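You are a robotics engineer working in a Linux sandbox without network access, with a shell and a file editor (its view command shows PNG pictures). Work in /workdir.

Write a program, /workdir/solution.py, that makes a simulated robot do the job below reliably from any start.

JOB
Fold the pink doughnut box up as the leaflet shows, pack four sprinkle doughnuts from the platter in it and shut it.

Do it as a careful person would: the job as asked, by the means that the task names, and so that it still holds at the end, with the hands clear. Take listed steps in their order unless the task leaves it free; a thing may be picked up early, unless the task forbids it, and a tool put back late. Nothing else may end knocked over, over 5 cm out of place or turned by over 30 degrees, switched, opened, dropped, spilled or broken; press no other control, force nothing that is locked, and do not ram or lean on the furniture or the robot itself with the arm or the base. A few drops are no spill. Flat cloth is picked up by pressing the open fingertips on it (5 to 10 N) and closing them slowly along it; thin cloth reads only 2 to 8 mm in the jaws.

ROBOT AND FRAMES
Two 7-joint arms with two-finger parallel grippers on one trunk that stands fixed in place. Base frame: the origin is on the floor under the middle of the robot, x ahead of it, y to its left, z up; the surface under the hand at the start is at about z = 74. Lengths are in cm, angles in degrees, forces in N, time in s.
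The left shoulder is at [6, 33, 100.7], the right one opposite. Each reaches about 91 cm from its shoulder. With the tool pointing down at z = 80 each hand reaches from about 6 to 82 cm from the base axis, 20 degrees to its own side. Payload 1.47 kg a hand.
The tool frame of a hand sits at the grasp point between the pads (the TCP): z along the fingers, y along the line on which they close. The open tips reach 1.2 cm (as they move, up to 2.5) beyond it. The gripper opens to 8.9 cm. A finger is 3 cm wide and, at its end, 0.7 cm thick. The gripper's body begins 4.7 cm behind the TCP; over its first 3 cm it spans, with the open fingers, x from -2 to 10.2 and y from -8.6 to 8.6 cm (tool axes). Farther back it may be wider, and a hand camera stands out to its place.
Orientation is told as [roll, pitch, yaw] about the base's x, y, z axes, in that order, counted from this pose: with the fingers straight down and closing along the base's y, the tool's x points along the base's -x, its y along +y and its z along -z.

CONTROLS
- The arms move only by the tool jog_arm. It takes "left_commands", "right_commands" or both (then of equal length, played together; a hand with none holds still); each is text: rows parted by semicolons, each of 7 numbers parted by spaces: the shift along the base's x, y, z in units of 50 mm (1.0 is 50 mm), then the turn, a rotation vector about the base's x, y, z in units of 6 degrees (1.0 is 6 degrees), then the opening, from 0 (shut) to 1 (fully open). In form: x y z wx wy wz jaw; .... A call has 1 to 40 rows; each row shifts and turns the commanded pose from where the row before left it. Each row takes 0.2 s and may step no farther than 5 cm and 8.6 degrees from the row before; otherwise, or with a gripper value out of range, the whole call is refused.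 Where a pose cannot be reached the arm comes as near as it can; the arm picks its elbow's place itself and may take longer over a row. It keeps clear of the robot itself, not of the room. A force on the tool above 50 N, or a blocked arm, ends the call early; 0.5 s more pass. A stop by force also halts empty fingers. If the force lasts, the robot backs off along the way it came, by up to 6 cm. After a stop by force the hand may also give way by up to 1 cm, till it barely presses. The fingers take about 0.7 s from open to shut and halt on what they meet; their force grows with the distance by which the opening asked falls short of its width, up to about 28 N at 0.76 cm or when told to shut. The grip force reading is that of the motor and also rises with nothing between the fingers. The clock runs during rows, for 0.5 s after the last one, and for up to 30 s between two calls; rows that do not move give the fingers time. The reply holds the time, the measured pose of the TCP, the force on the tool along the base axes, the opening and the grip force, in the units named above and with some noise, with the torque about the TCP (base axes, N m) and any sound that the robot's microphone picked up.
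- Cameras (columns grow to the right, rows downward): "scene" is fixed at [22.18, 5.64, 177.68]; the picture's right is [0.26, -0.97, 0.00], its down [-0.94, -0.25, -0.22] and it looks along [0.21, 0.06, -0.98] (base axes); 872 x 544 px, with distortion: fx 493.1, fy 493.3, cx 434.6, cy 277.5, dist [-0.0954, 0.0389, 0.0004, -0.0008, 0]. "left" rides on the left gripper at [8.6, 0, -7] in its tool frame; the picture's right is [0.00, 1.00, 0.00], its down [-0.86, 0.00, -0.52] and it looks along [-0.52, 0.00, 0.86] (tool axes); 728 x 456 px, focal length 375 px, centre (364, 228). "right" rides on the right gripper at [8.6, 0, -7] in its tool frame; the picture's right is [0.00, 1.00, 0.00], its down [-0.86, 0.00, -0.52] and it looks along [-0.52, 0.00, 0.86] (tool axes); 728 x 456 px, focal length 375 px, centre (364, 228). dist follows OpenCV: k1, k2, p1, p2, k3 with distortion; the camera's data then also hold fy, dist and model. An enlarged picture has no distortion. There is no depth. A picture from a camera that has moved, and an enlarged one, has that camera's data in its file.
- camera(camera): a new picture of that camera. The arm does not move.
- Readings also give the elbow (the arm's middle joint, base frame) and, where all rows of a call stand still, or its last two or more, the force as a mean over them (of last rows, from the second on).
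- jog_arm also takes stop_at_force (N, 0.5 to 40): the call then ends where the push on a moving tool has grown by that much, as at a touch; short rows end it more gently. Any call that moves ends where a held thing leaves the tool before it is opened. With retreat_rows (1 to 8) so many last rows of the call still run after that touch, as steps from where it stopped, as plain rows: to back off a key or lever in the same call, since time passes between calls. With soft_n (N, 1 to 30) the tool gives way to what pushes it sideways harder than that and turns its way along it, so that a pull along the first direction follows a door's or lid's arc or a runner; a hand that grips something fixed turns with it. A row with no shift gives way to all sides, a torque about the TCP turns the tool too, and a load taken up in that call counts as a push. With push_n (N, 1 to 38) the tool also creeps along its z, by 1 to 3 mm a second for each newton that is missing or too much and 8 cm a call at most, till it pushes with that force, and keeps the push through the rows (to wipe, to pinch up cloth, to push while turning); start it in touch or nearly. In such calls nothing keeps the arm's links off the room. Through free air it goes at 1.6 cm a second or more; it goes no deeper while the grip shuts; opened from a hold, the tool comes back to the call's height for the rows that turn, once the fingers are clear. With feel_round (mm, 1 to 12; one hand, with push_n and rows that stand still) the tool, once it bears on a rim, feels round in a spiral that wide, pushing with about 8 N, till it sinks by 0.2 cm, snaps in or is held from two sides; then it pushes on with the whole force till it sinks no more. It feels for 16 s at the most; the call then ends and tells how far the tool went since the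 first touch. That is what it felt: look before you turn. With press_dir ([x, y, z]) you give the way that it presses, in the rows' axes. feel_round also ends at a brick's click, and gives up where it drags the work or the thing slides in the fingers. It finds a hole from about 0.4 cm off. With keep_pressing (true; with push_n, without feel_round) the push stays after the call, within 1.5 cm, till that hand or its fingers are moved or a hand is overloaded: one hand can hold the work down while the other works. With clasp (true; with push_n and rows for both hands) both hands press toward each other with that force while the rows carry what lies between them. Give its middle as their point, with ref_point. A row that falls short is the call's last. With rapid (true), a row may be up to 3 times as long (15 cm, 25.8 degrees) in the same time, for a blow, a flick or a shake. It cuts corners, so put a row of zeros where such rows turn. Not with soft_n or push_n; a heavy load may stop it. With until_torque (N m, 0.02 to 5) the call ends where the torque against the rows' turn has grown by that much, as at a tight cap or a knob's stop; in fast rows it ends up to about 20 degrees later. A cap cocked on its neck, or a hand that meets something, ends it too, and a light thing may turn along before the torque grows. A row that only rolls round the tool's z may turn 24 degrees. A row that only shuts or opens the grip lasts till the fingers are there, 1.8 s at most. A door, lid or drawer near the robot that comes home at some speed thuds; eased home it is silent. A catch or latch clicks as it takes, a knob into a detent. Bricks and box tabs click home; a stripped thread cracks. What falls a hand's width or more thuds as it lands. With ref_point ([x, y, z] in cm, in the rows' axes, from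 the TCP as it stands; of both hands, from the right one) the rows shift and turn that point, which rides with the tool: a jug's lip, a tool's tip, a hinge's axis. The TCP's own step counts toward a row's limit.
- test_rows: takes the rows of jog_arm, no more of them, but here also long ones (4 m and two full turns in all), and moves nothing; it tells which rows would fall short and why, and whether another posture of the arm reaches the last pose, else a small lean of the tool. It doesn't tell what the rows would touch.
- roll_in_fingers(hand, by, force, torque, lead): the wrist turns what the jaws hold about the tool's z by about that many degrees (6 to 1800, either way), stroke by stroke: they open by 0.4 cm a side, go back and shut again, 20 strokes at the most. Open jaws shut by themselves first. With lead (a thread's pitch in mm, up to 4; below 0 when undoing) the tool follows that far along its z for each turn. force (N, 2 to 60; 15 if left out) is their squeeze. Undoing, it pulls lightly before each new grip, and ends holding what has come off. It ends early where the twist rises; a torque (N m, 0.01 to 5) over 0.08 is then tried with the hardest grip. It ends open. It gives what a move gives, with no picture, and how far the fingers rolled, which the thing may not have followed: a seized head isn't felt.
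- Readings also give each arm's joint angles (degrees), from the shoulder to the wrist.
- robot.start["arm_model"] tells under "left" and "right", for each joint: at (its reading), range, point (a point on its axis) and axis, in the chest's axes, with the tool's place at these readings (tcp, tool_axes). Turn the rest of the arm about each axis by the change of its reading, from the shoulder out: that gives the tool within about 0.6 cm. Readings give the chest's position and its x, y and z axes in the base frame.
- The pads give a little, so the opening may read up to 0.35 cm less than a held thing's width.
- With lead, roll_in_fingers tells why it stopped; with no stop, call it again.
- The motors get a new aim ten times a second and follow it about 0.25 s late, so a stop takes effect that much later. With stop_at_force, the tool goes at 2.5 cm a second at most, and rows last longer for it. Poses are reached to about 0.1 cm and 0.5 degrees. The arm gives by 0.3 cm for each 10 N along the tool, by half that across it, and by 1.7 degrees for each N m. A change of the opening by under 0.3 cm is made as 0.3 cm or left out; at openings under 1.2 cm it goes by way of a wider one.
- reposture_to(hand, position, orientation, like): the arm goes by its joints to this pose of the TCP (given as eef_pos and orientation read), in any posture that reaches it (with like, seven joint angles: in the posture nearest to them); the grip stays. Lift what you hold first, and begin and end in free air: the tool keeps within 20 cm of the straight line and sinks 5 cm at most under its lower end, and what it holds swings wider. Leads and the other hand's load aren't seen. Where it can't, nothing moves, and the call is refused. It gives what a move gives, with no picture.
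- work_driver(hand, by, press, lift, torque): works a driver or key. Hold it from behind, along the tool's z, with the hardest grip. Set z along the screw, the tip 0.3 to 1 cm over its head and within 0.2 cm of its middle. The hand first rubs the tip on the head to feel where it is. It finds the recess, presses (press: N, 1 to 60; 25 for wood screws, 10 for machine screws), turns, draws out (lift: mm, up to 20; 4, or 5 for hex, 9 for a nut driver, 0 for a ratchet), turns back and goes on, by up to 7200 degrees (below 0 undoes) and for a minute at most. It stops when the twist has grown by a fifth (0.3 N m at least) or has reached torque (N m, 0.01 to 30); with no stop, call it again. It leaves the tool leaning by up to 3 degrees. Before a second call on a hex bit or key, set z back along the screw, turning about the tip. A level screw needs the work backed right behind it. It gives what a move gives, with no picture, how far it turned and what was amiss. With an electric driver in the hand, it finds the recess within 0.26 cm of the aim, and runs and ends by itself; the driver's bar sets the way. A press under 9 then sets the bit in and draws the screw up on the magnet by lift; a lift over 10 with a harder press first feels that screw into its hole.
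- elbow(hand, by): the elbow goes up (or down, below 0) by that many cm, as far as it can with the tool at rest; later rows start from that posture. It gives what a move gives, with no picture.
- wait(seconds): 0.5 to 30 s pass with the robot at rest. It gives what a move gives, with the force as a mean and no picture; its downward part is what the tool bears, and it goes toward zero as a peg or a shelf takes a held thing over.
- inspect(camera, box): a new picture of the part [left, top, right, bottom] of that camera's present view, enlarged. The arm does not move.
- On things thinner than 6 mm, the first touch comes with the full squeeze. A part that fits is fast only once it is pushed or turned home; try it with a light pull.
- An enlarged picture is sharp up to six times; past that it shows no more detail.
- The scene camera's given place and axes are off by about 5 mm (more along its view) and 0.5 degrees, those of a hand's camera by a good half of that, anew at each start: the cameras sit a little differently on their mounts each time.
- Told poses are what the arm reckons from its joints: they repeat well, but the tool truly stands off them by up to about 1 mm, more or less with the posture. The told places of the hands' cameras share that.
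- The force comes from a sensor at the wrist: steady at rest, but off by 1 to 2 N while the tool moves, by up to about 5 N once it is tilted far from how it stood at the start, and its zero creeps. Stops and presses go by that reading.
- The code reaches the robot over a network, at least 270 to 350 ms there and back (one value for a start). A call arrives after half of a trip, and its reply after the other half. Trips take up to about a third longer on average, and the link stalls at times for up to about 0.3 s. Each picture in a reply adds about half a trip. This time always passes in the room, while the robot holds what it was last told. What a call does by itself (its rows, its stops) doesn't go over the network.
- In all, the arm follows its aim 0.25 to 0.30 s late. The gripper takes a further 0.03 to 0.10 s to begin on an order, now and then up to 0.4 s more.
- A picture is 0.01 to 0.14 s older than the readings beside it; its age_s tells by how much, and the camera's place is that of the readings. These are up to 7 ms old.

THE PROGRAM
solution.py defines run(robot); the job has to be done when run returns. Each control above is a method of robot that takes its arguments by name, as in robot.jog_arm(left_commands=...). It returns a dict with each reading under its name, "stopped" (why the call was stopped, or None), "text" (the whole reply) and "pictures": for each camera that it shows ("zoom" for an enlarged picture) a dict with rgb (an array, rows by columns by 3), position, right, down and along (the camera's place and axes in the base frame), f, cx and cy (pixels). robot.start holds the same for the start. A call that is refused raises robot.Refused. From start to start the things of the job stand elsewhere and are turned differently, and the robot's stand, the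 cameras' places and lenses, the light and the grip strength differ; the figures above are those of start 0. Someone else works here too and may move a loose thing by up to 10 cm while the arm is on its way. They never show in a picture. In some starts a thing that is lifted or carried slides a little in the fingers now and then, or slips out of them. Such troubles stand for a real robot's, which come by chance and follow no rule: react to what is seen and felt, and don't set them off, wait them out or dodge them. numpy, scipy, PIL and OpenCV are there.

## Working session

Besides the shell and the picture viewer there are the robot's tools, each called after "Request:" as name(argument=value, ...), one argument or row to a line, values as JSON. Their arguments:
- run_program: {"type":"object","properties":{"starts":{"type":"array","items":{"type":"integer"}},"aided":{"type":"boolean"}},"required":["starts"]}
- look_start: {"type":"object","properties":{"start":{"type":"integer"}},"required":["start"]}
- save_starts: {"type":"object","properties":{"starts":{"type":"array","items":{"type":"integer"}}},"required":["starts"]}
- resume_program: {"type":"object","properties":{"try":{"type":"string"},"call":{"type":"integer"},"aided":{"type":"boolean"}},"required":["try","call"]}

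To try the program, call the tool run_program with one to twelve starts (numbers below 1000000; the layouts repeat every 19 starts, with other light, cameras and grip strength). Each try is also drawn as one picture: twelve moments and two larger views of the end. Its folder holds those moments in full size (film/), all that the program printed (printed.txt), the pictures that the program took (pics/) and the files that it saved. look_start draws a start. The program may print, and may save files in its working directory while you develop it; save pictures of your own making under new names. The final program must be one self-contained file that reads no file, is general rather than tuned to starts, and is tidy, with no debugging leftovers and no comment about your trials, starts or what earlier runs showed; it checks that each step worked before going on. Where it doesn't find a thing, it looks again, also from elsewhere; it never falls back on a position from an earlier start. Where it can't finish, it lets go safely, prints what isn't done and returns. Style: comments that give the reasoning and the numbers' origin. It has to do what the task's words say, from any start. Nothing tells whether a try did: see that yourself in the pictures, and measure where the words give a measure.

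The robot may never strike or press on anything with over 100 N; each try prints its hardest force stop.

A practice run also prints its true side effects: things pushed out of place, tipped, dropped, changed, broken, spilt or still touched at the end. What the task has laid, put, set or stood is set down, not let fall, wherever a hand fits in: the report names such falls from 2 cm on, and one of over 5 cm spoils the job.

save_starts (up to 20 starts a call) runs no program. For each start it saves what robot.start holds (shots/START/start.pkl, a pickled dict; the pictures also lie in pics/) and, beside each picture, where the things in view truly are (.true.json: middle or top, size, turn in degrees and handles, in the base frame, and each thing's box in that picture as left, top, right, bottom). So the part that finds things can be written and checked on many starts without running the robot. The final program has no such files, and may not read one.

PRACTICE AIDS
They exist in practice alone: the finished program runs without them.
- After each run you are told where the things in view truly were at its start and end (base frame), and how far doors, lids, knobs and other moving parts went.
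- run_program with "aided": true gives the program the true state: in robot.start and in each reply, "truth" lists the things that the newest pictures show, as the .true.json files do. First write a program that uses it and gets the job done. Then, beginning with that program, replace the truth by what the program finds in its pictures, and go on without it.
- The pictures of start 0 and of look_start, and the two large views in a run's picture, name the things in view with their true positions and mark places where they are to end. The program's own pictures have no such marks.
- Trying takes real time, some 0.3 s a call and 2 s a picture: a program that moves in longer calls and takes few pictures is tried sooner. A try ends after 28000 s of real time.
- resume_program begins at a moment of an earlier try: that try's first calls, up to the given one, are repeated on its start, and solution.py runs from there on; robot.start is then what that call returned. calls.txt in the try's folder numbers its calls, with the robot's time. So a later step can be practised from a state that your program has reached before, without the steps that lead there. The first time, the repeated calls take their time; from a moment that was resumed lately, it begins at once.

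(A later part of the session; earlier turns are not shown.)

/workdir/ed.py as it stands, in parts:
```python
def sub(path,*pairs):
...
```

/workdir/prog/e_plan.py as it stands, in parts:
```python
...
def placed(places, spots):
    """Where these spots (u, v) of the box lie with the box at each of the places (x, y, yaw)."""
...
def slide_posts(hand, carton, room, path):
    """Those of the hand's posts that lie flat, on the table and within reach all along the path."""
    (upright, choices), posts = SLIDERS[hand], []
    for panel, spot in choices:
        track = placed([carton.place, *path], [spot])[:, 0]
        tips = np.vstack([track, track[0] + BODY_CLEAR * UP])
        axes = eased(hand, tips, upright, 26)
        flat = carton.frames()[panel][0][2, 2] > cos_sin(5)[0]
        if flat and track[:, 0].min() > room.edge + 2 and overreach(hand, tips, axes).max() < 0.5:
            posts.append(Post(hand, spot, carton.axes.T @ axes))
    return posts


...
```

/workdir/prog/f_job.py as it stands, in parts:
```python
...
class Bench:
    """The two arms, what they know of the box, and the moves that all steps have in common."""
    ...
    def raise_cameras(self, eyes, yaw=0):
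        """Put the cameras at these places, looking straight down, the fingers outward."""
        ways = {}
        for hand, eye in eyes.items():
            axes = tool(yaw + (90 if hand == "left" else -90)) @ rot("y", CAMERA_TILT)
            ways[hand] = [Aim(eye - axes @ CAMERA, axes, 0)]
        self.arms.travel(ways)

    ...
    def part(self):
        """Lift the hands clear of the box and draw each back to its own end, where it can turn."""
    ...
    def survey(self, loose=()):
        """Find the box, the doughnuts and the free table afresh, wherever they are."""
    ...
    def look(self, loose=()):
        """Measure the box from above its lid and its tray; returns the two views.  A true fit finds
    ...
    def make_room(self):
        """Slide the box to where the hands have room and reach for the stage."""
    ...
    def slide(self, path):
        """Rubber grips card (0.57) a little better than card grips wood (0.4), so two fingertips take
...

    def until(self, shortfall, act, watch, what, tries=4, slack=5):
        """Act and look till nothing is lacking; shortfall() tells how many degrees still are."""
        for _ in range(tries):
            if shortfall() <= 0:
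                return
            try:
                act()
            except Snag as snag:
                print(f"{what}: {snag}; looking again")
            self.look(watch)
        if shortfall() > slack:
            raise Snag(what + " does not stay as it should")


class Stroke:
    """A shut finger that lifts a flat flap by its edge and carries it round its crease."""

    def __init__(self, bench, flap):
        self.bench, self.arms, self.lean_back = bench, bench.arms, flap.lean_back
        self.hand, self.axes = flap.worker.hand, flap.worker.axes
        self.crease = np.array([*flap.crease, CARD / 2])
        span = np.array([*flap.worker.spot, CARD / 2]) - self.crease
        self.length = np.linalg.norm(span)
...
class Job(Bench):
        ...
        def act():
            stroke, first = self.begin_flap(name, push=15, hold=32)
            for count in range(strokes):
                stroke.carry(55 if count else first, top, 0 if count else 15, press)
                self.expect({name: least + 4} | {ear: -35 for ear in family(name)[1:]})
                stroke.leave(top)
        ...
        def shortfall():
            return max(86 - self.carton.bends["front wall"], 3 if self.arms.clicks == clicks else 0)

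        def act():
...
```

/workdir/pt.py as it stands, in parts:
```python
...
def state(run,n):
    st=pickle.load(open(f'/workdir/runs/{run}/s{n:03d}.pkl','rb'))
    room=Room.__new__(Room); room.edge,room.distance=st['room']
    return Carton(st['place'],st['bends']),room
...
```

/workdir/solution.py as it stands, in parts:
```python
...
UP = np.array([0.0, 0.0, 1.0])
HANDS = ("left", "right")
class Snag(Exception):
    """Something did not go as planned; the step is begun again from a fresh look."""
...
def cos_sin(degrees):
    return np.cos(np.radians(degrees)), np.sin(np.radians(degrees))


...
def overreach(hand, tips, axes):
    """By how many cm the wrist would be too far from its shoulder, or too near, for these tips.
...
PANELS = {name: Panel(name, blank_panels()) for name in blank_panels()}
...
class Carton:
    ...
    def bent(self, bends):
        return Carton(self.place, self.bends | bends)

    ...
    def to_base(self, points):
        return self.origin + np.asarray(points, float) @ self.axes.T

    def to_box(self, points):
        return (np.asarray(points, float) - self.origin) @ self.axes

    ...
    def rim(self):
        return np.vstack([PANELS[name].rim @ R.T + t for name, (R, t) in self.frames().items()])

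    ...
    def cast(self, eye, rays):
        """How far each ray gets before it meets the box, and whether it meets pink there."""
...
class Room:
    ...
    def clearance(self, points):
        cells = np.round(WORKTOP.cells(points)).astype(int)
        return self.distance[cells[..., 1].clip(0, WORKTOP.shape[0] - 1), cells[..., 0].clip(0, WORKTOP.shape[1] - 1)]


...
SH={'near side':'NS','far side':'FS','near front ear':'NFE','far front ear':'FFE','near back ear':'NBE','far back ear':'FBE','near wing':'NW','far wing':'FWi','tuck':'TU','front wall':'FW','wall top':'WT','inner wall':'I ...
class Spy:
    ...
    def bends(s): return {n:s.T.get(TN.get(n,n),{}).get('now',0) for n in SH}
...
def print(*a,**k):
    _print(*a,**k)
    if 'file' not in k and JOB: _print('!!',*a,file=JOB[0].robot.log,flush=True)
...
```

```bash
cd /workdir && python3 - <<'P'
from ed import sub
sub('prog/f_job.py',
('    def until(self, shortfall','class Stroke'),
'''    def until(self, shortfall, act, watch, what, tries=5, slack=5):
        """Act and look till nothing is lacking; shortfall() tells how many degrees still are."""
        snags = 0
        for _ in range(tries):
            if shortfall() <= 0:
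                return
            try:
                act()
            except Snag as snag:
                print(f"{what}: {snag}; looking again")
                snags += 1
                if snags > 1:              # something may have been put in the way, or the box out of reach
                    self.survey(watch)
                    self.make_room()
            self.look(watch)
        if shortfall() > slack:
            raise Snag(what + " does not stay as it should")


''')
sub('prog/e_plan.py',
'''    """Those of the hand's posts that lie flat, on the table and within reach all along the path."""
''','''    """Those of the hand's posts that lie flat and uncovered, on the table and within reach all along the path."""
''',
'''        if flat and track[:, 0].min() > room.edge + 2 and overreach(hand, tips, axes).max() < 0.5:
''','''        covered = carton.cast(track[0] + UP, UP[None])[0][0] < np.inf
        if flat and not covered and track[:, 0].min() > room.edge + 2 and overreach(hand, tips, axes).max() < 0.5:
''')
P
cat > shove.py <<'P'

# dev only: the robot itself shifts the box and then forgets that it did
def _shove(self,tag):
    if not hasattr(self,'rng'): self.rng=np.random.default_rng(int(abs(self.robot.start['left_eef_pos'][0])*1000+abs(self.robot.start['right_eef_pos'][1])*10)+SEED); self.last=-99
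    if self.robot.n-self.last<60 or self.rng.random()>CHANCE.get(tag,0.22): return
    old=self.carton; outline=old.to_box(old.rim()[::6])[:,:2]
    for _ in range(200):
        d=np.r_[self.rng.uniform(3,10)*np.array(cos_sin(self.rng.uniform(0,360))),self.rng.uniform(-10,10)]
        path=np.linspace(old.place,old.place+d,12)[1:]
        if self.room.clearance(placed(path,outline)).min()>1.5 and path[-1][0]>self.room.edge+11 and slide_posts('right',old,self.room,path): break
    else: return
    print('SHOVE',tag,self.robot.n,d.round(1),{SH[k]:round(v) for k,v in old.bends.items() if abs(v)>3})
    self.part()
    try: self.slide(path)
    except Snag as s: print('(shove snag)',s)
    self.part(); self.carton=old; self.last=self.robot.n
    self.raise_cameras({hand: old.to_base((0, v, max(28, self.headroom[hand] + 12))) for hand, v in (("left", 20), ("right", -4))},old.place[2])
_ap=Bench.approach
def approach(self,*posts):
    import sys
    _shove(self,sys._getframe(1).f_code.co_name); return _ap(self,*posts)
Bench.approach=approach
_ld=Job.loose_doughnuts
def loose_doughnuts(self): _shove(self,'pack'); return _ld(self)
Job.loose_doughnuts=loose_doughnuts
SEED=0; CHANCE={'tilt_lid':.4,'stand_lid':.35,'pack':.15}
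P
python3 - <<'P'
exec(open('/workdir/rp.py').read())
c,room=state('070_start22',317)
for b in ({}, {'back wall':90,'lid':92},{n:0 for n in PANELS}):
    k=c.bent(b); path=np.linspace(k.place,k.place+(2,3,0),5)[1:]
    print([[p.spot for p in slide_posts(h,k,room,path)][:3] for h in HANDS])
P
./mk2.sh dev; cat shove.py >> solution.py; python3 -c "import solution"; awk 'length>120' prog/*.py
```

```text
[[], [(0, 0)]]
[[], []]
[[(0, 30.5), (0, 26.5), (5, 26.5)], [(0, -10.7), (0, -5), (0, 0)]]
```

Request:
run_program(
  starts=[4,0,1,2,5,7,9,13],
  aided=true,
)

```text
start 4: the program ran to its end; ended at 1588 s after 620 calls; force stops 0; side effects: none; picture: runs/078_start4/film.png
truly, at the start (base frame, cm): pink doughnut box middle [66.8, 22.6, 74.1], turned -8.0 degrees; sprinkle doughnut middle [64.6, -19.9, 75.7], turned 90.0 degrees; pink doughnut box inside top [66.8, 22.7, 74.3], turned -8.0 degrees; sprinkle doughnut middle [63.6, -30.9, 75.7], turned 20.0 degrees; sprinkle doughnut middle [69.5, -25.9, 75.7], turned 160.0 degrees; sprinkle doughnut middle [58.6, -24.8, 75.7], turned -50.0 degrees; pink doughnut box left front ear middle [55.2, 13.3, 74.1], turned to -0.0 degrees (shut 90.0, open 0.0); pink doughnut box left side middle [56.6, 24.0, 74.1], turned to -0.0 degrees (shut 90.0, open 0.0); pink doughnut box front wall middle [65.3, 11.9, 74.1], turned to -0.0 degrees (shut 90.0, open 0.0); pink doughnut box wall top middle [64.9, 9.1, 74.1], turned to -0.0 degrees (shut 90.0, open 0.0); pink doughnut box inner wall middle [64.5, 6.2, 74.1], turned to 0.0 degrees (shut 90.0, open 0.0); pink doughnut box left back ear middle [58.1, 34.5, 74.1], turned to 0.0 degrees (shut 90.0, open 0.0); platter middle [64.1, -25.3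, 74.9], turned -50.0 degrees; pink doughnut box back wall middle [68.2, 33.2, 74.1], turned to -0.0 degrees (shut 90.0, open 0.0)
truly, at the end (base frame, cm): platter middle [64.1, -25.3, 74.9], turned -50.0 degrees
truly, parts that move: pink doughnut box left front ear turns from 90 (shut) to 0 (open) degrees: -0 at the start, -78.1 to 90.7 on the way, 89.6 at the end; pink doughnut box left side turns from 90 (shut) to 0 (open) degrees: -0 at the start, -0 to 161 on the way, 89.8 at the end; pink doughnut box front wall turns from 90 (shut) to 0 (open) degrees: -0 at the start, -0.1 to 90.5 on the way, 89.4 at the end; pink doughnut box wall top turns from 90 (shut) to 0 (open) degrees: -0 at the start, -0 to 98.2 on the way, 90.6 at the end; pink doughnut box inner wall turns from 90 (shut) to 0 (open) degrees: 0 at the start, 0 to 108.6 on the way, 88.6 at the end; pink doughnut box left back ear turns from 90 (shut) to 0 (open) degrees: 0 at the start, -78 to 90.1 on the way, 90.1 at the end; pink doughnut box back wall turns from 90 (shut) to 0 (open) degrees: -0 at the start, -1.1 to 90.5 on the way, 90.5 at the end; pink doughnut box left lid wing turns from 90 (shut) to 0 (open) degrees: 0 at the start, 0 to 172 on the way, 92 at the end
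SHOVE sweep_ears 121 [ 0.8  4.8 -8.5] {'FS': 72, 'FBE': 87, 'FFE': 86, 'NS': 79, 'NBE': 89, 'NFE': 85}
the front ears: the box is not where it was; looking again
SHOVE begin_flap 274 [ 2.4 -5.  -5.8] {'FW': 89, 'WT': 90, 'IW': 90, 'FS': 89, 'FBE': 87, 'FFE': 90, 'NS': 89, 'NBE': 88, 'NFE': 89}
the far wing: the box is not where it was; looking again
the near wing: right hand out of reach, approached as far as the arm can: row 9 (row 9: the arm would meet the other arm; short by 2.3 cm and 0.0 degrees); looking again
SHOVE tilt_lid 378 [ 1.6  5.8 -7.7] {'FW': 89, 'WT': 90, 'IW': 90, 'TU': 67, 'FS': 89, 'FBE': 87, 'FFE': 90, 'FWi': 92, 'NS': 89, 'NBE': 88, 'NFE': 89, 'NW': 92}
the back wall: the box is not where it was; looking again
SHOVE pack 520 [ 2.4  2.9 -8.7] {'FW': 89, 'WT': 90, 'IW': 90, 'BW': 34, 'TU': 125, 'FS': 89, 'FBE': 87, 'FFE': 90, 'FWi': 92, 'NS': 89, 'NBE': 88, 'NFE': 89, 'NW': 92}
The box is folded, packed and shut.
calls 620 real 1930 {'NS': 90, 'FS': 90, 'NFE': 90, 'FFE': 90, 'NBE': 90, 'FBE': 90, 'NW': 92, 'FWi': 92, 'TU': 87, 'FW': 89, 'WT': 91, 'IW': 89, 'BW': 90, 'LID': 92}

start 0: the program ran to its end; ended at 1227 s after 493 calls; force stops 0; side effects: none; picture: runs/078_start0/film.png
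truly, at the start (base frame, cm): pink doughnut box middle [50.6, 16.0, 74.1], turned 2.0 degrees; sprinkle doughnut middle [38.3, -13.2, 75.7], turned -12.0 degrees; pink doughnut box inside top [50.6, 16.2, 74.3], turned 2.0 degrees; sprinkle doughnut middle [49.2, -12.8, 75.7], turned 138.0 degrees; sprinkle doughnut middle [43.4, -7.5, 75.7], turned -152.0 degrees; sprinkle doughnut middle [43.9, -18.5, 75.7], turned -82.0 degrees; pink doughnut box left side middle [40.4, 15.6, 74.1], turned to -0.0 degrees (shut 90.0, open 0.0); pink doughnut box left front ear middle [40.9, 4.8, 74.1], turned to -0.0 degrees (shut 90.0, open 0.0); pink doughnut box left back ear middle [40.0, 26.3, 74.1], turned to 0.0 degrees (shut 90.0, open 0.0); pink doughnut box front wall middle [51.1, 5.3, 74.1], turned to -0.0 degrees (shut 90.0, open 0.0); platter middle [43.7, -13.0, 74.9], turned 138.0 degrees; pink doughnut box back wall middle [50.2, 26.7, 74.1], turned to -0.0 degrees (shut 90.0, open 0.0); pink doughnut box wall top middle [51.2, 2.4, 74.1], turned to -0.0 degrees (shut 90.0, open 0.0); pink doughnut box inner wall middle [51.3, -0.5, 74.1], turned to 0.0 degrees (shut 90.0, open 0.0); pink doughnut box right side middle [60.8, 16.4, 74.1], turned to -0.0 degrees (shut 90.0, open 0.0); pink doughnut box right front ear middle [61.3, 5.7, 74.1], turned to -0.0 degrees (shut 90.0, open 0.0)
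truly, at the end (base frame, cm): pink doughnut box middle [38.3, 14.1, 74.2], turned -8.0 degrees; platter middle [43.7, -13.0, 74.9], turned 138.0 degrees
truly, parts that move: pink doughnut box left side turns from 90 (shut) to 0 (open) degrees: -0 at the start, -0 to 161 on the way, 89.9 at the end; pink doughnut box left front ear turns from 90 (shut) to 0 (open) degrees: -0 at the start, -78.3 to 90.2 on the way, 89.6 at the end; pink doughnut box left back ear turns from 90 (shut) to 0 (open) degrees: 0 at the start, -78.3 to 90.1 on the way, 90.1 at the end; pink doughnut box front wall turns from 90 (shut) to 0 (open) degrees: -0 at the start, -1.4 to 90.5 on the way, 89.4 at the end; pink doughnut box back wall turns from 90 (shut) to 0 (open) degrees: -0 at the start, -0.1 to 90.5 on the way, 90.5 at the end; pink doughnut box wall top turns from 90 (shut) to 0 (open) degrees: -0 at the start, -0 to 98.1 on the way, 89.5 at the end; pink doughnut box inner wall turns from 90 (shut) to 0 (open) degrees: 0 at the start, 0 to 109.1 on the way, 89.7 at the end; pink doughnut box right side turns from 90 (shut) to 0 (open) degrees: -0 at the start, -0 to 161.6 on the way, 89.9 at the end
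SHOVE begin_flap 58 [-2.8  3.1  8.4] {}
the far side: the box is not where it was; looking again
SHOVE begin_flap 235 [-4.2 -4.5 -9.9] {'FW': 89, 'WT': 90, 'IW': 90, 'FS': 89, 'FBE': 87, 'FFE': 87, 'NS': 89, 'NBE': 87, 'NFE': 88}
the far wing: the box is not where it was; looking again
SHOVE tilt_lid 325 [-4.2  1.3  1.1] {'FW': 89, 'WT': 90, 'IW': 90, 'TU': 66, 'FS': 89, 'FBE': 87, 'FFE': 87, 'FWi': 91, 'NS': 89, 'NBE': 87, 'NFE': 88, 'NW': 92}
the back wall: the box is not where it was; looking again
The box is folded, packed and shut.
calls 493 real 1476 {'NS': 90, 'FS': 90, 'NFE': 90, 'FFE': 90, 'NBE': 90, 'FBE': 90, 'NW': 92, 'FWi': 92, 'TU': 87, 'FW': 89, 'WT': 90, 'IW': 90, 'BW': 90, 'LID': 92}

start 1: the program ran to its end; ended at 1231 s after 481 calls; force stops 0; side effects: none; picture: runs/078_start1/film.png
truly, at the start (base frame, cm): pink doughnut box middle [45.6, 20.7, 74.1], turned 28.0 degrees; sprinkle doughnut middle [56.5, -17.3, 75.7], turned 31.0 degrees; pink doughnut box inside top [45.5, 20.8, 74.3], turned 28.0 degrees; sprinkle doughnut middle [59.3, -6.7, 75.7], turned -119.0 degrees; sprinkle doughnut middle [63.3, -13.3, 75.7], turned 101.0 degrees; sprinkle doughnut middle [52.6, -10.6, 75.7], turned 171.0 degrees; pink doughnut box right side middle [54.6, 25.5, 74.1], turned to -0.0 degrees (shut 90.0, open 0.0); pink doughnut box front wall middle [50.7, 11.2, 74.1], turned to -0.0 degrees (shut 90.0, open 0.0); pink doughnut box back wall middle [40.5, 30.1, 74.1], turned to -0.0 degrees (shut 90.0, open 0.0); pink doughnut box right front ear middle [59.7, 16.1, 74.1], turned to -0.0 degrees (shut 90.0, open 0.0); pink doughnut box wall top middle [52.0, 8.7, 74.1], turned to -0.0 degrees (shut 90.0, open 0.0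); pink doughnut box right back ear middle [49.5, 34.9, 74.1], turned to 0.0 degrees (shut 90.0, open 0.0); pink doughnut box left side middle [36.6, 15.8, 74.1], turned to -0.0 degrees (shut 90.0, open 0.0); pink doughnut box inner wall middle [53.4, 6.2, 74.1], turned to -0.0 degrees (shut 90.0, open 0.0); pink doughnut box left front ear middle [41.7, 6.4, 74.1], turned to -0.0 degrees (shut 90.0, open 0.0); pink doughnut box left back ear middle [31.5, 25.2, 74.1], turned to 0.0 degrees (shut 90.0, open 0.0)
truly, at the end (base frame, cm): pink doughnut box middle [44.7, 12.9, 74.2], turned -3.0 degrees; platter middle [57.9, -12.0, 74.9], turned 31.0 degrees
truly, parts that move: pink doughnut box right side turns from 90 (shut) to 0 (open) degrees: -0 at the start, -0 to 161.6 on the way, 90 at the end; pink doughnut box front wall turns from 90 (shut) to 0 (open) degrees: -0 at the start, -0.1 to 90.5 on the way, 89.4 at the end; pink doughnut box back wall turns from 90 (shut) to 0 (open) degrees: -0 at the start, -0.1 to 90.5 on the way, 90.5 at the end; pink doughnut box right front ear turns from 90 (shut) to 0 (open) degrees: -0 at the start, -78.9 to 90.3 on the way, 89.6 at the end; pink doughnut box wall top turns from 90 (shut) to 0 (open) degrees: -0 at the start, -0 to 98.1 on the way, 89.8 at the end; pink doughnut box right back ear turns from 90 (shut) to 0 (open) degrees: 0 at the start, -78.9 to 90.1 on the way, 90.1 at the end; pink doughnut box left side turns from 90 (shut) to 0 (open) degrees: -0 at the start, -0 to 161.1 on the way, 90 at the end; pink doughnut box inner wall turns from 90 (shut) to 0 (open) degrees: -0 at the start, -0 to 108.9 on the way, 89.4 at the end
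SHOVE begin_flap 137 [ 0.7  3.7 -4.2] {'FS': 90, 'FBE': 87, 'FFE': 87, 'NS': 90, 'NBE': 88, 'NFE': 87}
the front wall: the box is not where it was; looking again
SHOVE begin_flap 240 [ 0.6 -8.  -3.2] {'FW': 89, 'WT': 90, 'IW': 90, 'FS': 90, 'FBE': 87, 'FFE': 87, 'FWi': 92, 'NS': 90, 'NBE': 88, 'NFE': 87}
the near wing: the box is not where it was; looking again
SHOVE stand_lid 323 [-3.8  5.1 -9.8] {'FW': 89, 'WT': 90, 'IW': 90, 'BW': 16, 'TU': 68, 'FS': 90, 'FBE': 87, 'FFE': 87, 'FWi': 92, 'NS': 90, 'NBE': 88, 'NFE': 87, 'NW': 92}
the back wall: the box is not where it was; looking again
SHOVE stand_lid 439 [ 3.5 -1.4  3.7] {'FW': 89, 'WT': 90, 'IW': 90, 'BW': 32, 'TU': 68, 'FS': 90, 'FBE': 87, 'FFE': 87, 'FWi': 92, 'NS': 90, 'NBE': 88, 'NFE': 87, 'NW': 92}
the lid: the box is not where it was; looking again
The box is folded, packed and shut.
calls 481 real 1475 {'NS': 90, 'FS': 90, 'NFE': 90, 'FFE': 90, 'NBE': 90, 'FBE': 90, 'NW': 92, 'FWi': 92, 'TU': 86, 'FW': 89, 'WT': 90, 'IW': 89, 'BW': 90, 'LID': 93}

start 2: the program ran to its end; ended at 1439 s after 607 calls; force stops 0; side effects: none; picture: runs/078_start2/film.png
truly, at the start (base frame, cm): pink doughnut box middle [36.8, 15.8, 74.1], turned -30.0 degrees; sprinkle doughnut middle [46.7, -21.6, 75.7], turned -104.0 degrees; pink doughnut box inside top [36.9, 16.0, 74.3], turned -30.0 degrees; sprinkle doughnut middle [52.3, -26.9, 75.7], turned 116.0 degrees; sprinkle doughnut middle [41.3, -27.1, 75.7], turned -174.0 degrees; sprinkle doughnut middle [46.7, -32.6, 75.7], turned 46.0 degrees; platter middle [46.7, -27.0, 74.9], turned 46.0 degrees; pink doughnut box front wall middle [31.4, 6.6, 74.2], turned to -0.0 degrees (shut 90.0, open 0.0); pink doughnut box right side middle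 [45.7, 10.7, 74.1], turned to -0.0 degrees (shut 90.0, open 0.0); pink doughnut box right front ear middle [40.2, 1.4, 74.2], turned to -0.0 degrees (shut 90.0, open 0.0); pink doughnut box wall top middle [30.0, 4.1, 74.2], turned to -0.0 degrees (shut 90.0, open 0.0); pink doughnut box inner wall middle [28.5, 1.6, 74.2], turned to -0.0 degrees (shut 90.0, open 0.0); pink doughnut box left side middle [28.0, 21.0, 74.1], turned to -0.0 degrees (shut 90.0, open 0.0); pink doughnut box back wall middle [42.3, 25.1, 74.1], turned to 0.0 degrees (shut 90.0, open 0.0); pink doughnut box left front ear middle [22.6, 11.7, 74.2], turned to 0.0 degrees (shut 90.0, open 0.0); pink doughnut box right back ear middle [51.0, 19.9, 74.1], turned to 0.0 degrees (shut 90.0, open 0.0)
truly, at the end (base frame, cm): pink doughnut box middle [42.5, 14.3, 74.1], turned 6.0 degrees; sprinkle doughnut middle [45.5, 18.1, 75.5]; pink doughnut box inside top [42.5, 14.5, 74.3], turned 6.0 degrees; sprinkle doughnut middle [38.5, 16.9, 75.5]; sprinkle doughnut middle [45.9, 11.7, 76.8]; sprinkle doughnut middle [46.6, -32.6, 75.8]; pink doughnut box lid flap middle [39.7, 39.8, 86.5], turned to 64.8 degrees (shut 90.0, open 0.0); platter middle [46.7, -27.0, 74.9], turned 46.0 degrees; pink doughnut box right lid wing middle [47.6, 33.5, 82.4], turned to 91.8 degrees (shut 90.0, open 0.0); pink doughnut box lid middle [40.4, 33.4, 80.6], turned to 0.2 degrees (shut 90.0, open 0.0); pink doughnut box left lid wing middle [33.4, 31.9, 82.4], turned to 92.0 degrees (shut 90.0, open 0.0)
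truly, parts that move: pink doughnut box front wall turns from 90 (shut) to 0 (open) degrees: -0 at the start, -0 to 90.5 on the way, 89.4 at the end; pink doughnut box right side turns from 90 (shut) to 0 (open) degrees: -0 at the start, -0 to 161.4 on the way, 90 at the end; pink doughnut box right front ear turns from 90 (shut) to 0 (open) degrees: -0 at the start, -78.9 to 90.3 on the way, 89.6 at the end; pink doughnut box wall top turns from 90 (shut) to 0 (open) degrees: -0 at the start, -0 to 97.9 on the way, 89 at the end; pink doughnut box inner wall turns from 90 (shut) to 0 (open) degrees: -0 at the start, -0 to 108.8 on the way, 90.2 at the end; pink doughnut box left side turns from 90 (shut) to 0 (open) degrees: -0 at the start, -0 to 161.1 on the way, 89.9 at the end; pink doughnut box back wall turns from 90 (shut) to 0 (open) degrees: 0 at the start, -0.2 to 34.6 on the way, 30.1 at the end; pink doughnut box left front ear turns from 90 (shut) to 0 (open) degrees: 0 at the start, -78.4 to 90.3 on the way, 89.6 at the end
SHOVE begin_flap 43 [-3.6 -0.9  7.6] {}
the far side: the box is not where it was; looking again
SHOVE begin_flap 267 [-3.2 -3.5  8.4] {'FW': 89, 'WT': 90, 'IW': 90, 'FS': 89, 'FBE': 87, 'FFE': 87, 'FWi': 92, 'NS': 89, 'NBE': 88, 'NFE': 88, 'NW': 92}
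the tuck: the box is not where it was; looking again
SHOVE pack 409 [-5.7 -2.7 -7.3] {'FW': 89, 'WT': 90, 'IW': 90, 'BW': 35, 'TU': 66, 'FS': 89, 'FBE': 87, 'FFE': 87, 'FWi': 92, 'NS': 89, 'NBE': 88, 'NFE': 88, 'NW': 92}
packing: something is in the way of the fingers; looking again
packing: the doughnut does not stay in place; looking again
packing: the doughnut does not stay in place; looking again
packing: something is in the way of the fingers; looking again
packing: something is in the way of the fingers; looking again
packing: no doughnut is to be seen; looking again
Stopped, as not all four doughnuts are in the box.  Not done: packing the doughnuts, shutting the lid
calls 607 real 1809 {'NS': 90, 'FS': 90, 'NFE': 90, 'FFE': 90, 'NBE': 87, 'FBE': 87, 'NW': 92, 'FWi': 92, 'TU': 65, 'FW': 89, 'WT': 89, 'IW': 90, 'BW': 30, 'LID': 0}

start 5: the program ran to its end; ended at 1441 s after 573 calls; force stops 0; side effects: none; picture: runs/078_start5/film.png
truly, at the start (base frame, cm): pink doughnut box middle [44.6, 11.7, 74.1], turned 23.0 degrees; sprinkle doughnut middle [50.2, -19.8, 75.7], turned -107.0 degrees; pink doughnut box inside top [44.5, 11.8, 74.3], turned 23.0 degrees; sprinkle doughnut middle [49.6, -30.8, 75.7], turned 43.0 degrees; sprinkle doughnut middle [44.4, -25.0, 75.7], turned -177.0 degrees; sprinkle doughnut middle [55.4, -25.4, 75.7], turned 113.0 degrees; platter middle [49.9, -25.2, 74.9], turned 43.0 degrees; pink doughnut box front wall middle [48.8, 1.8, 74.1], turned to -0.0 degrees (shut 90.0, open 0.0); pink doughnut box wall top middle [49.9, -0.9, 74.1], turned to -0.0 degrees (shut 90.0, open 0.0); pink doughnut box left side middle [35.2, 7.7, 74.1], turned to -0.0 degrees (shut 90.0, open 0.0); pink doughnut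 box left front ear middle [39.4, -2.2, 74.1], turned to -0.0 degrees (shut 90.0, open 0.0); pink doughnut box right side middle [54.0, 15.6, 74.1], turned to -0.0 degrees (shut 90.0, open 0.0); pink doughnut box inner wall middle [51.0, -3.5, 74.1], turned to 0.0 degrees (shut 90.0, open 0.0); pink doughnut box right front ear middle [58.2, 5.7, 74.1], turned to -0.0 degrees (shut 90.0, open 0.0); pink doughnut box back wall middle [40.4, 21.5, 74.1], turned to -0.0 degrees (shut 90.0, open 0.0); pink doughnut box left back ear middle [31.0, 17.5, 74.1], turned to 0.0 degrees (shut 90.0, open 0.0)
truly, at the end (base frame, cm): platter middle [49.9, -25.2, 74.9], turned 43.0 degrees
truly, parts that move: pink doughnut box front wall turns from 90 (shut) to 0 (open) degrees: -0 at the start, -1.4 to 90.5 on the way, 89.4 at the end; pink doughnut box wall top turns from 90 (shut) to 0 (open) degrees: -0 at the start, -0 to 98 on the way, 89.8 at the end; pink doughnut box left side turns from 90 (shut) to 0 (open) degrees: -0 at the start, -0 to 161.2 on the way, 89.9 at the end; pink doughnut box left front ear turns from 90 (shut) to 0 (open) degrees: -0 at the start, -78.7 to 90.2 on the way, 89.6 at the end; pink doughnut box right side turns from 90 (shut) to 0 (open) degrees: -0 at the start, -0 to 161.6 on the way, 89.9 at the end; pink doughnut box inner wall turns from 90 (shut) to 0 (open) degrees: 0 at the start, 0 to 108.8 on the way, 89.4 at the end; pink doughnut box right front ear turns from 90 (shut) to 0 (open) degrees: -0 at the start, -78.9 to 90.2 on the way, 89.6 at the end; pink doughnut box back wall turns from 90 (shut) to 0 (open) degrees: -0 at the start, -0.3 to 90.5 on the way, 90.5 at the end
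SHOVE sweep_ears 85 [-3.4  2.3 -7.5] {'FS': 89, 'FBE': -41, 'FFE': -41, 'NS': 88, 'NBE': -39, 'NFE': -40}
the back ears: the box is not where it was; looking again
SHOVE begin_flap 224 [ 0.9  3.7 -4.5] {'FW': 89, 'WT': 90, 'IW': 90, 'FS': 90, 'FBE': 87, 'FFE': 87, 'FWi': 91, 'NS': 89, 'NBE': 88, 'NFE': 88}
the near wing: the box is not where it was; looking again
the near wing: right hand out of reach, approached as far as the arm can: row 6 (row 6: the arm is stretched; short by 0.7 cm and 0.0 degrees); looking again
SHOVE begin_flap 299 [-5.6 -1.1  5.9] {'FW': 89, 'WT': 90, 'IW': 90, 'FS': 90, 'FBE': 87, 'FFE': 87, 'FWi': 91, 'NS': 89, 'NBE': 88, 'NFE': 88, 'NW': 93}
the tuck: the box is not where it was; looking again
SHOVE stand_lid 378 [-4.2  1.1  8.2] {'FW': 89, 'WT': 90, 'IW': 90, 'BW': 15, 'TU': 69, 'FS': 90, 'FBE': 87, 'FFE': 87, 'FWi': 91, 'NS': 89, 'NBE': 88, 'NFE': 88, 'NW': 93}
the back wall: the box is not where it was; looking again
SHOVE pack 454 [6.2 1.6 2.5] {'FW': 89, 'WT': 90, 'IW': 90, 'BW': 36, 'TU': 69, 'FS': 90, 'FBE': 87, 'FFE': 87, 'FWi': 91, 'NS': 89, 'NBE': 88, 'NFE': 88, 'NW': 93}
The box is folded, packed and shut.
calls 573 real 1777 {'NS': 90, 'FS': 90, 'NFE': 90, 'FFE': 90, 'NBE': 90, 'FBE': 90, 'NW': 92, 'FWi': 92, 'TU': 88, 'FW': 89, 'WT': 90, 'IW': 89, 'BW': 90, 'LID': 92}

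start 7: the program ran to its end; ended at 1075 s after 417 calls; force stops 0; side effects: none; picture: runs/078_start7/film.png
truly, at the start (base frame, cm): pink doughnut box middle [45.6, 14.4, 74.1], turned 17.0 degrees; sprinkle doughnut middle [47.9, -38.8, 75.7], turned 103.0 degrees; pink doughnut box inside top [45.5, 14.6, 74.3], turned 17.0 degrees; sprinkle doughnut middle [50.3, -31.4, 75.7], turned 33.0 degrees; sprinkle doughnut middle [40.5, -36.6, 75.7], turned -37.0 degrees; sprinkle doughnut middle [42.9, -29.0, 75.7], turned -107.0 degrees; pink doughnut box wall top middle [49.5, 1.4, 74.1], turned to -0.0 degrees (shut 90.0, open 0.0); pink doughnut box front wall middle [48.7, 4.2, 74.1], turned to -0.0 degrees (shut 90.0, open 0.0); pink doughnut box inner wall middle [50.3, -1.3, 74.1], turned to 0.0 degrees (shut 90.0, open 0.0); pink doughnut box right front ear middle [58.4, 7.1, 74.1], turned to -0.0 degrees (shut 90.0, open 0.0); platter middle [45.4, -34.0, 74.9], turned -107.0 degrees; pink doughnut box left front ear middle [38.9, 1.2, 74.1], turned to -0.0 degrees (shut 90.0, open 0.0); pink doughnut box right side middle [55.3, 17.4, 74.1], turned to -0.0 degrees (shut 90.0, open 0.0); pink doughnut box left side middle [35.8, 11.5, 74.1], turned to -0.0 degrees (shut 90.0, open 0.0); leaflet middle [78.9, -3.5, 87.3], turned -72.0 degrees; pink doughnut box back wall middle [42.4, 24.7, 74.1], turned to -0.0 degrees (shut 90.0, open 0.0)
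truly, at the end (base frame, cm): pink doughnut box inside top [42.2, 13.8, 74.3], turned -5.0 degrees; platter middle [45.4, -34.0, 74.9], turned -107.0 degrees
truly, parts that move: pink doughnut box wall top turns from 90 (shut) to 0 (open) degrees: -0 at the start, -0 to 98 on the way, 88.8 at the end; pink doughnut box front wall turns from 90 (shut) to 0 (open) degrees: -0 at the start, -1.1 to 90.5 on the way, 89.4 at the end; pink doughnut box inner wall turns from 90 (shut) to 0 (open) degrees: 0 at the start, 0 to 108.9 on the way, 90.4 at the end; pink doughnut box right front ear turns from 90 (shut) to 0 (open) degrees: -0 at the start, -78.9 to 90.6 on the way, 89.6 at the end; pink doughnut box left front ear turns from 90 (shut) to 0 (open) degrees: -0 at the start, -78.4 to 90.6 on the way, 89.6 at the end; pink doughnut box right side turns from 90 (shut) to 0 (open) degrees: -0 at the start, -0 to 161.6 on the way, 90 at the end; pink doughnut box left side turns from 90 (shut) to 0 (open) degrees: -0 at the start, -0 to 161.1 on the way, 89.9 at the end; pink doughnut box back wall turns from 90 (shut) to 0 (open) degrees: -0 at the start, -0.1 to 90.5 on the way, 90.5 at the end
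SHOVE begin_flap 207 [-6.   0.5 -9.2] {'FW': 89, 'WT': 90, 'IW': 90, 'FS': 90, 'FBE': 87, 'FFE': 88, 'FWi': 91, 'NS': 89, 'NBE': 87, 'NFE': 89}
the near wing: the box is not where it was; looking again
The box is folded, packed and shut.
calls 417 real 1324 {'NS': 90, 'FS': 90, 'NFE': 90, 'FFE': 90, 'NBE': 90, 'FBE': 90, 'NW': 92, 'FWi': 91, 'TU': 85, 'FW': 89, 'WT': 89, 'IW': 90, 'BW': 90, 'LID': 94}

start 9: the program ran to its end; ended at 1281 s after 515 calls; force stops 0; side effects: none; picture: runs/078_start9/film.png
truly, at the start (base frame, cm): pink doughnut box middle [50.6, 27.2, 74.1], turned -22.0 degrees; sprinkle doughnut middle [53.6, -11.8, 75.7], turned -99.0 degrees; pink doughnut box inside top [50.6, 27.4, 74.3], turned -22.0 degrees; sprinkle doughnut middle [48.6, -17.7, 75.7], turned -169.0 degrees; sprinkle doughnut middle [59.6, -16.6, 75.7], turned 121.0 degrees; sprinkle doughnut middle [54.6, -22.7, 75.7], turned 51.0 degrees; pink doughnut box left front ear middle [37.1, 21.0, 74.1], turned to -0.0 degrees (shut 90.0, open 0.0); pink doughnut box front wall middle [46.6, 17.2, 74.1], turned to -0.0 degrees (shut 90.0, open 0.0); pink doughnut box wall top middle [45.5, 14.6, 74.1], turned to -0.0 degrees (shut 90.0, open 0.0); pink doughnut box inner wall middle [44.4, 11.9, 74.1], turned to 0.0 degrees (shut 90.0, open 0.0); pink doughnut box left side middle [41.1, 31.0, 74.1], turned to -0.0 degrees (shut 90.0, open 0.0); pink doughnut box right front ear middle [56.0, 13.4, 74.1], turned to -0.0 degrees (shut 90.0, open 0.0); platter middle [54.0, -17.2, 74.9], turned 51.0 degrees; pink doughnut box right side middle [60.0, 23.4, 74.1], turned to -0.0 degrees (shut 90.0, open 0.0); pink doughnut box left back ear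 middle [45.1, 40.9, 74.1], turned to 0.0 degrees (shut 90.0, open 0.0); pink doughnut box back wall middle [54.6, 37.2, 74.1], turned to -0.0 degrees (shut 90.0, open 0.0)
truly, at the end (base frame, cm): platter middle [54.2, -16.8, 74.9], turned 51.0 degrees; pink doughnut box wall top middle [47.2, 1.5, 79.3], turned to 89.6 degrees (shut 90.0, open 0.0)
truly, parts that move: pink doughnut box left front ear turns from 90 (shut) to 0 (open) degrees: -0 at the start, -78.2 to 90.4 on the way, 89.6 at the end; pink doughnut box front wall turns from 90 (shut) to 0 (open) degrees: -0 at the start, -0.1 to 90.5 on the way, 89.4 at the end; pink doughnut box wall top turns from 90 (shut) to 0 (open) degrees: -0 at the start, -0 to 98.1 on the way, 89.6 at the end; pink doughnut box inner wall turns from 90 (shut) to 0 (open) degrees: 0 at the start, 0 to 108.8 on the way, 89.6 at the end; pink doughnut box left side turns from 90 (shut) to 0 (open) degrees: -0 at the start, -0 to 161 on the way, 89.9 at the end; pink doughnut box right front ear turns from 90 (shut) to 0 (open) degrees: -0 at the start, -78.9 to 90.4 on the way, 89.6 at the end; pink doughnut box right side turns from 90 (shut) to 0 (open) degrees: -0 at the start, -0 to 161.6 on the way, 89.9 at the end; pink doughnut box left back ear turns from 90 (shut) to 0 (open) degrees: 0 at the start, -78.2 to 90.1 on the way, 90 at the end
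SHOVE begin_flap 222 [ 3.1 -4.7 -5.2] {'FW': 89, 'WT': 90, 'IW': 90, 'FS': 90, 'FBE': 87, 'FFE': 87, 'FWi': 92, 'NS': 89, 'NBE': 88, 'NFE': 88}
the near wing: the box is not where it was; looking again
packing: stopped in row 4 (right hand): the held thing left the tool; the commanded pose is now the measured one; looking again
SHOVE pack 339 [ 8.  -4.5 -7.8] {'FW': 89, 'WT': 90, 'IW': 90, 'BW': 35, 'TU': 68, 'FS': 90, 'FBE': 87, 'FFE': 87, 'FWi': 92, 'NS': 89, 'NBE': 88, 'NFE': 88, 'NW': 92}
SHOVE stand_lid 473 [-1.9 -3.9 -0.5] {'FW': 89, 'WT': 90, 'IW': 90, 'BW': 35, 'TU': 68, 'FS': 90, 'FBE': 87, 'FFE': 87, 'FWi': 92, 'NS': 89, 'NBE': 88, 'NFE': 88, 'NW': 92}
the lid: the box is not where it was; looking again
The box is folded, packed and shut.
calls 515 real 1599 {'NS': 90, 'FS': 90, 'NFE': 90, 'FFE': 90, 'NBE': 90, 'FBE': 90, 'NW': 92, 'FWi': 92, 'TU': 87, 'FW': 89, 'WT': 90, 'IW': 90, 'BW': 88, 'LID': 92}

start 13: the program ran to its end; ended at 1291 s after 527 calls; force stops 0; side effects: none; picture: runs/078_start13/film.png
truly, at the start (base frame, cm): pink doughnut box middle [35.8, 18.6, 74.1], turned -32.0 degrees; sprinkle doughnut middle [48.9, -12.0, 75.7], turned -146.0 degrees; pink doughnut box inside top [35.9, 18.7, 74.3], turned -32.0 degrees; sprinkle doughnut middle [41.5, -20.1, 75.7], turned 4.0 degrees; sprinkle doughnut middle [41.1, -12.4, 75.7], turned 144.0 degrees; sprinkle doughnut middle [49.4, -19.7, 75.7], turned 74.0 degrees; pink doughnut box right side middle [44.5, 13.2, 74.1], turned to -0.0 degrees (shut 90.0, open 0.0); pink doughnut box right front ear middle [38.8, 4.1, 74.1], turned to -0.0 degrees (shut 90.0, open 0.0); platter middle [45.2, -16.0, 74.9], turned 4.0 degrees; pink doughnut box right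 back ear middle [50.1, 22.3, 74.1], turned to 0.0 degrees (shut 90.0, open 0.0); pink doughnut box front wall middle [30.1, 9.5, 74.1], turned to -0.0 degrees (shut 90.0, open 0.0); pink doughnut box wall top middle [28.6, 7.0, 74.1], turned to -0.0 degrees (shut 90.0, open 0.0); pink doughnut box back wall middle [41.5, 27.7, 74.1], turned to -0.0 degrees (shut 90.0, open 0.0); leaflet middle [73.6, 11.1, 87.3], turned -76.0 degrees; pink doughnut box inner wall middle [27.1, 4.6, 74.1], turned to 0.0 degrees (shut 90.0, open 0.0); pink doughnut box left side middle [27.1, 24.0, 74.1], turned to -0.0 degrees (shut 90.0, open 0.0)
truly, at the end (base frame, cm): platter middle [45.2, -16.0, 74.9], turned 4.0 degrees
truly, parts that move: pink doughnut box right side turns from 90 (shut) to 0 (open) degrees: -0 at the start, -0 to 161.3 on the way, 89.9 at the end; pink doughnut box right front ear turns from 90 (shut) to 0 (open) degrees: -0 at the start, -78.9 to 91.2 on the way, 89.6 at the end; pink doughnut box right back ear turns from 90 (shut) to 0 (open) degrees: 0 at the start, -78.9 to 90.1 on the way, 90.1 at the end; pink doughnut box front wall turns from 90 (shut) to 0 (open) degrees: -0 at the start, -0 to 90.5 on the way, 89.4 at the end; pink doughnut box wall top turns from 90 (shut) to 0 (open) degrees: -0 at the start, -0 to 98.1 on the way, 90 at the end; pink doughnut box back wall turns from 90 (shut) to 0 (open) degrees: -0 at the start, -0.1 to 90.5 on the way, 90.5 at the end; pink doughnut box inner wall turns from 90 (shut) to 0 (open) degrees: 0 at the start, 0 to 109.2 on the way, 89.2 at the end; pink doughnut box left side turns from 90 (shut) to 0 (open) degrees: -0 at the start, -0 to 161 on the way, 89.8 at the end
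SHOVE sweep_ears 85 [-7.9  0.6 -1.1] {'FS': 88, 'FBE': -39, 'FFE': -39, 'NS': 88, 'NBE': -39, 'NFE': -39}
the back ears: the box is not where it was; looking again
SHOVE sweep_ears 161 [-1.1  7.4  3.8] {'FS': 70, 'FBE': 88, 'FFE': 86, 'NS': 75, 'NBE': 89, 'NFE': 86}
the front ears: the box is not where it was; looking again
SHOVE stand_lid 362 [ 2.7 -8.5 -5.7] {'FW': 88, 'WT': 90, 'IW': 90, 'BW': 14, 'TU': 65, 'FS': 89, 'FBE': 88, 'FFE': 90, 'FWi': 92, 'NS': 89, 'NBE': 88, 'NFE': 89, 'NW': 92}
the back wall: the box is not where it was; looking again
The box is folded, packed and shut.
calls 527 real 1591 {'NS': 90, 'FS': 90, 'NFE': 90, 'FFE': 90, 'NBE': 90, 'FBE': 90, 'NW': 92, 'FWi': 91, 'TU': 87, 'FW': 89, 'WT': 90, 'IW': 89, 'BW': 90, 'LID': 93}
```

```bash
cd /workdir; F='s/<[a-z_<>]+//; s/ w0.0//g'; awk '$1>=403 && $1<=500 || /^(==|!!)/' runs/078_start2/log.txt | sed -n '/^403 /,/^500 /p' | grep -vE ' view<|^J |travel<' | sed -E "$F" | cut -c1-150; echo; sed -n '/held thing/,+0p' runs/078_start9/log.txt | cut -c1-200 | head -3; grep -B4 -A8 -m1 'held thing left' <(sed -n '/^300 /,$p' runs/078_start9/log.txt) | sed -E "$F" | cut -c1-120
```

```text
403 touch r[ 3.3 -3  0.4] F[-0 -0 1] w3.7 g2.2  
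404 let_go r[ 3.2 -3  3.5] F[-0 0 -1] w5.8  
405 rise r[ 3.4 -3 13 ] F[-0 -0 -1] w5.8  
== 409 look [39.  12.8  5.9] err[-0.   0.1 -0.1]  ag0.95
!! SHOVE pack 409 [-5.7 -2.7 -7.3] {'FW': 89, 'WT': 90, 'IW': 90, 'BW': 35, 'TU': 66, 'FS': 89, 'FBE': 87, 'FFE': 87, 'FWi': 92, 'NS': 89, 'NBE': 88, 
414 lower r[0.3 1.4 1.2] F[-1 -0 0]  
415 hold r[0.3 1.4 0.6] F[-1 -2 14] BW34 
416 slide r[0.6 1.5 0.5] F[ 5 2 13] BW31 box(34.8, 11.0, 6.0, 0) 
417 rise r[ 0.8 1.5 12.8] F[-0 -0 -1]  
422 pick r[ 3.1 -45.9  6.9] F[-0 -0 -1] w5.8  
424 pick r[ 3.2 -46  7 ] F[-0 0 -0] w5.8  
425 lower r[ 3.2 -46  3.3] F[-0 -0 -0] w5.8  
426 touch r[ 3.3 -46.1  1.1] F[-0 0 0] w5.8  stopped in row 12 (right hand): the force on the tool changed by as much as was asked; the commanded pose
428 pick r[ 2.8 -46.1  1.3] F[-0 -0 -0] w3.7 g1.5  
430 carry r[-3.3 -2.9 7.1] F[-1 -0 -1] w3.6 g0.8  
433 carry r[ 2.8 -46.2  7.2] F[-0 0 -1] w3.6 g1.2  
434 touch r[ 2.8 -46.1  1.4] F[-0 0 -0] w3.7 g1.1  
435 let_go r[ 2.8 -46.1  4.3] F[-1 -0 -1] w5.8  
436 rise r[ 2.8 -46.1 13.2] F[-1 -0 -1] w5.8  
== 446 survey [34.7 11.9  5.7] err[-0.1  0.9 -0.3]  edge20.5 dn3
450 lower r[0 1.5 1.4] F[-0 0 -1]  
451 hold r[0.1 1.5 0.5] F[1 1 9]  
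452 slide r[-0.4 1.3 0.5] F[-5 -2 9] BW30 box(42.5, 14.3, 6.0, 0) 
453 rise r[-0.5 1.4 13 ] F[-0 -0 -1]  
== 460 survey [42.5 14.4  6.3] err[-0.   0.1  0.3]  edge20.5 dn3
== 463 look [42.5 14.4  6.3] err[0.  0.1 0.3]  ag0.67
464 pick r[4.9 4 7.1] F[-0 0 -1] w5.8  
466 pick r[5 3.8 7.1] F[-1 0 -1] w5.8  
467 lower r[5 3.9 5.3] F[-1 -1 1] w5.8  stopped in row 7 (right hand): the force on the tool changed by as much as was asked; the commanded pose now l
!! packing: something is in the way of the fingers; looking again
468 rise r[ 5  3.8 13.2] F[-0 -0 -1] w5.8  
== 472 look [42.5 14.4  6.3] err[-0.   0.1  0.3]  ag0.67
473 pick r[5 3.8 7.1] F[-0 0 -0] w5.8  
475 pick r[ 3.1 -2.9 7.2] F[-0 0 -1] w5.8  
477 pick r[ 3 -3.1 7.2] F[-0 -0 -0] w5.8  
478 lower r[ 3 -3.1 3.5] F[-0 0 -0] w5.8  
479 touch r[ 3 -3  0.9] F[-1 -0 -1] w5.8  
481 pick r[ 3 -3  0.9] F[-0 0 -0] w3.6 g1.2  
483 carry r[3.2 3.2 7.1] F[-0 0 -1] w3.6 g0.7  
486 touch r[3.2 3.2 2.1] F[-1 -0 1] w3.6 g1.1  stopped in row 28 (right hand): the force on the tool changed by as much as was asked; the commanded po
487 let_go r[3.2 3.2 5 ] F[-0 0 -0] w5.8  
488 rise r[ 3.1 3.1 13.2] F[-0 0 -1] w5.8  
== 492 look [42.5 14.4  6.3] err[0.  0.1 0.3]  ag0.68
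493 pick r[2.5 1.2 7.1] F[-0 0 -0] w5.8  
495 pick r[ 0.9 -0  7.1] F[-0 0 -0] w5.8  
497 pick r[4 1.9 7.1] F[-0 -0 -0] w5.8  
499 pick r[3 0.6 7 ] F[-0 -0 -0] w5.8  

334 carry<pack<run r[ 7.9 -24.7  4.1] F[-0 0 -0] w3.8  stopped in row 4 (right hand): the held thing left the tool; the commanded pose is now the measured one
!! packing: stopped in row 4 (right hand): the held thing left the tool; the commanded pose is now the measured one; looking again
330 touch r[ 7.8 -24.8  1.1] F[-0 0 0] w5.8  
331 view  
332 pick r[ 7.9 -24.7  1.1] F[0 1 0] w4.0 g3.2  
333 view  
334 carry r[ 7.9 -24.7  4.1] F[-0 0 -0] w3.8  stopped in row 4 (right hand): the held thing left the tool; the commanded
335 let_go r[ 8 -24.8  7.2] F[-0 1 0] w5.8  
!! packing: stopped in row 4 (right hand): the held thing left the tool; the commanded pose is now the measured one; loo
336 rise r[ 7.9 -24.9 13.2] F[-0 0 -1] w5.8  
337 travel l[ 0 22.5 23.5] F[ 0 -0 -1] r[ 0 -6.5 15.5] F[ 0 0 -0]  
338 view  
339 view  
== 339 look [47.8 13.2 -5.4] err[-0.1 -0.1  0.6]  ag0.94
!! SHOVE pack 339 [ 8.  -4.5 -7.8] {'FW': 89, 'WT': 90, 'IW': 90, 'BW': 35, 'TU': 68, 'FS': 90, 'FBE': 87, 'FFE': 87, 'F
```

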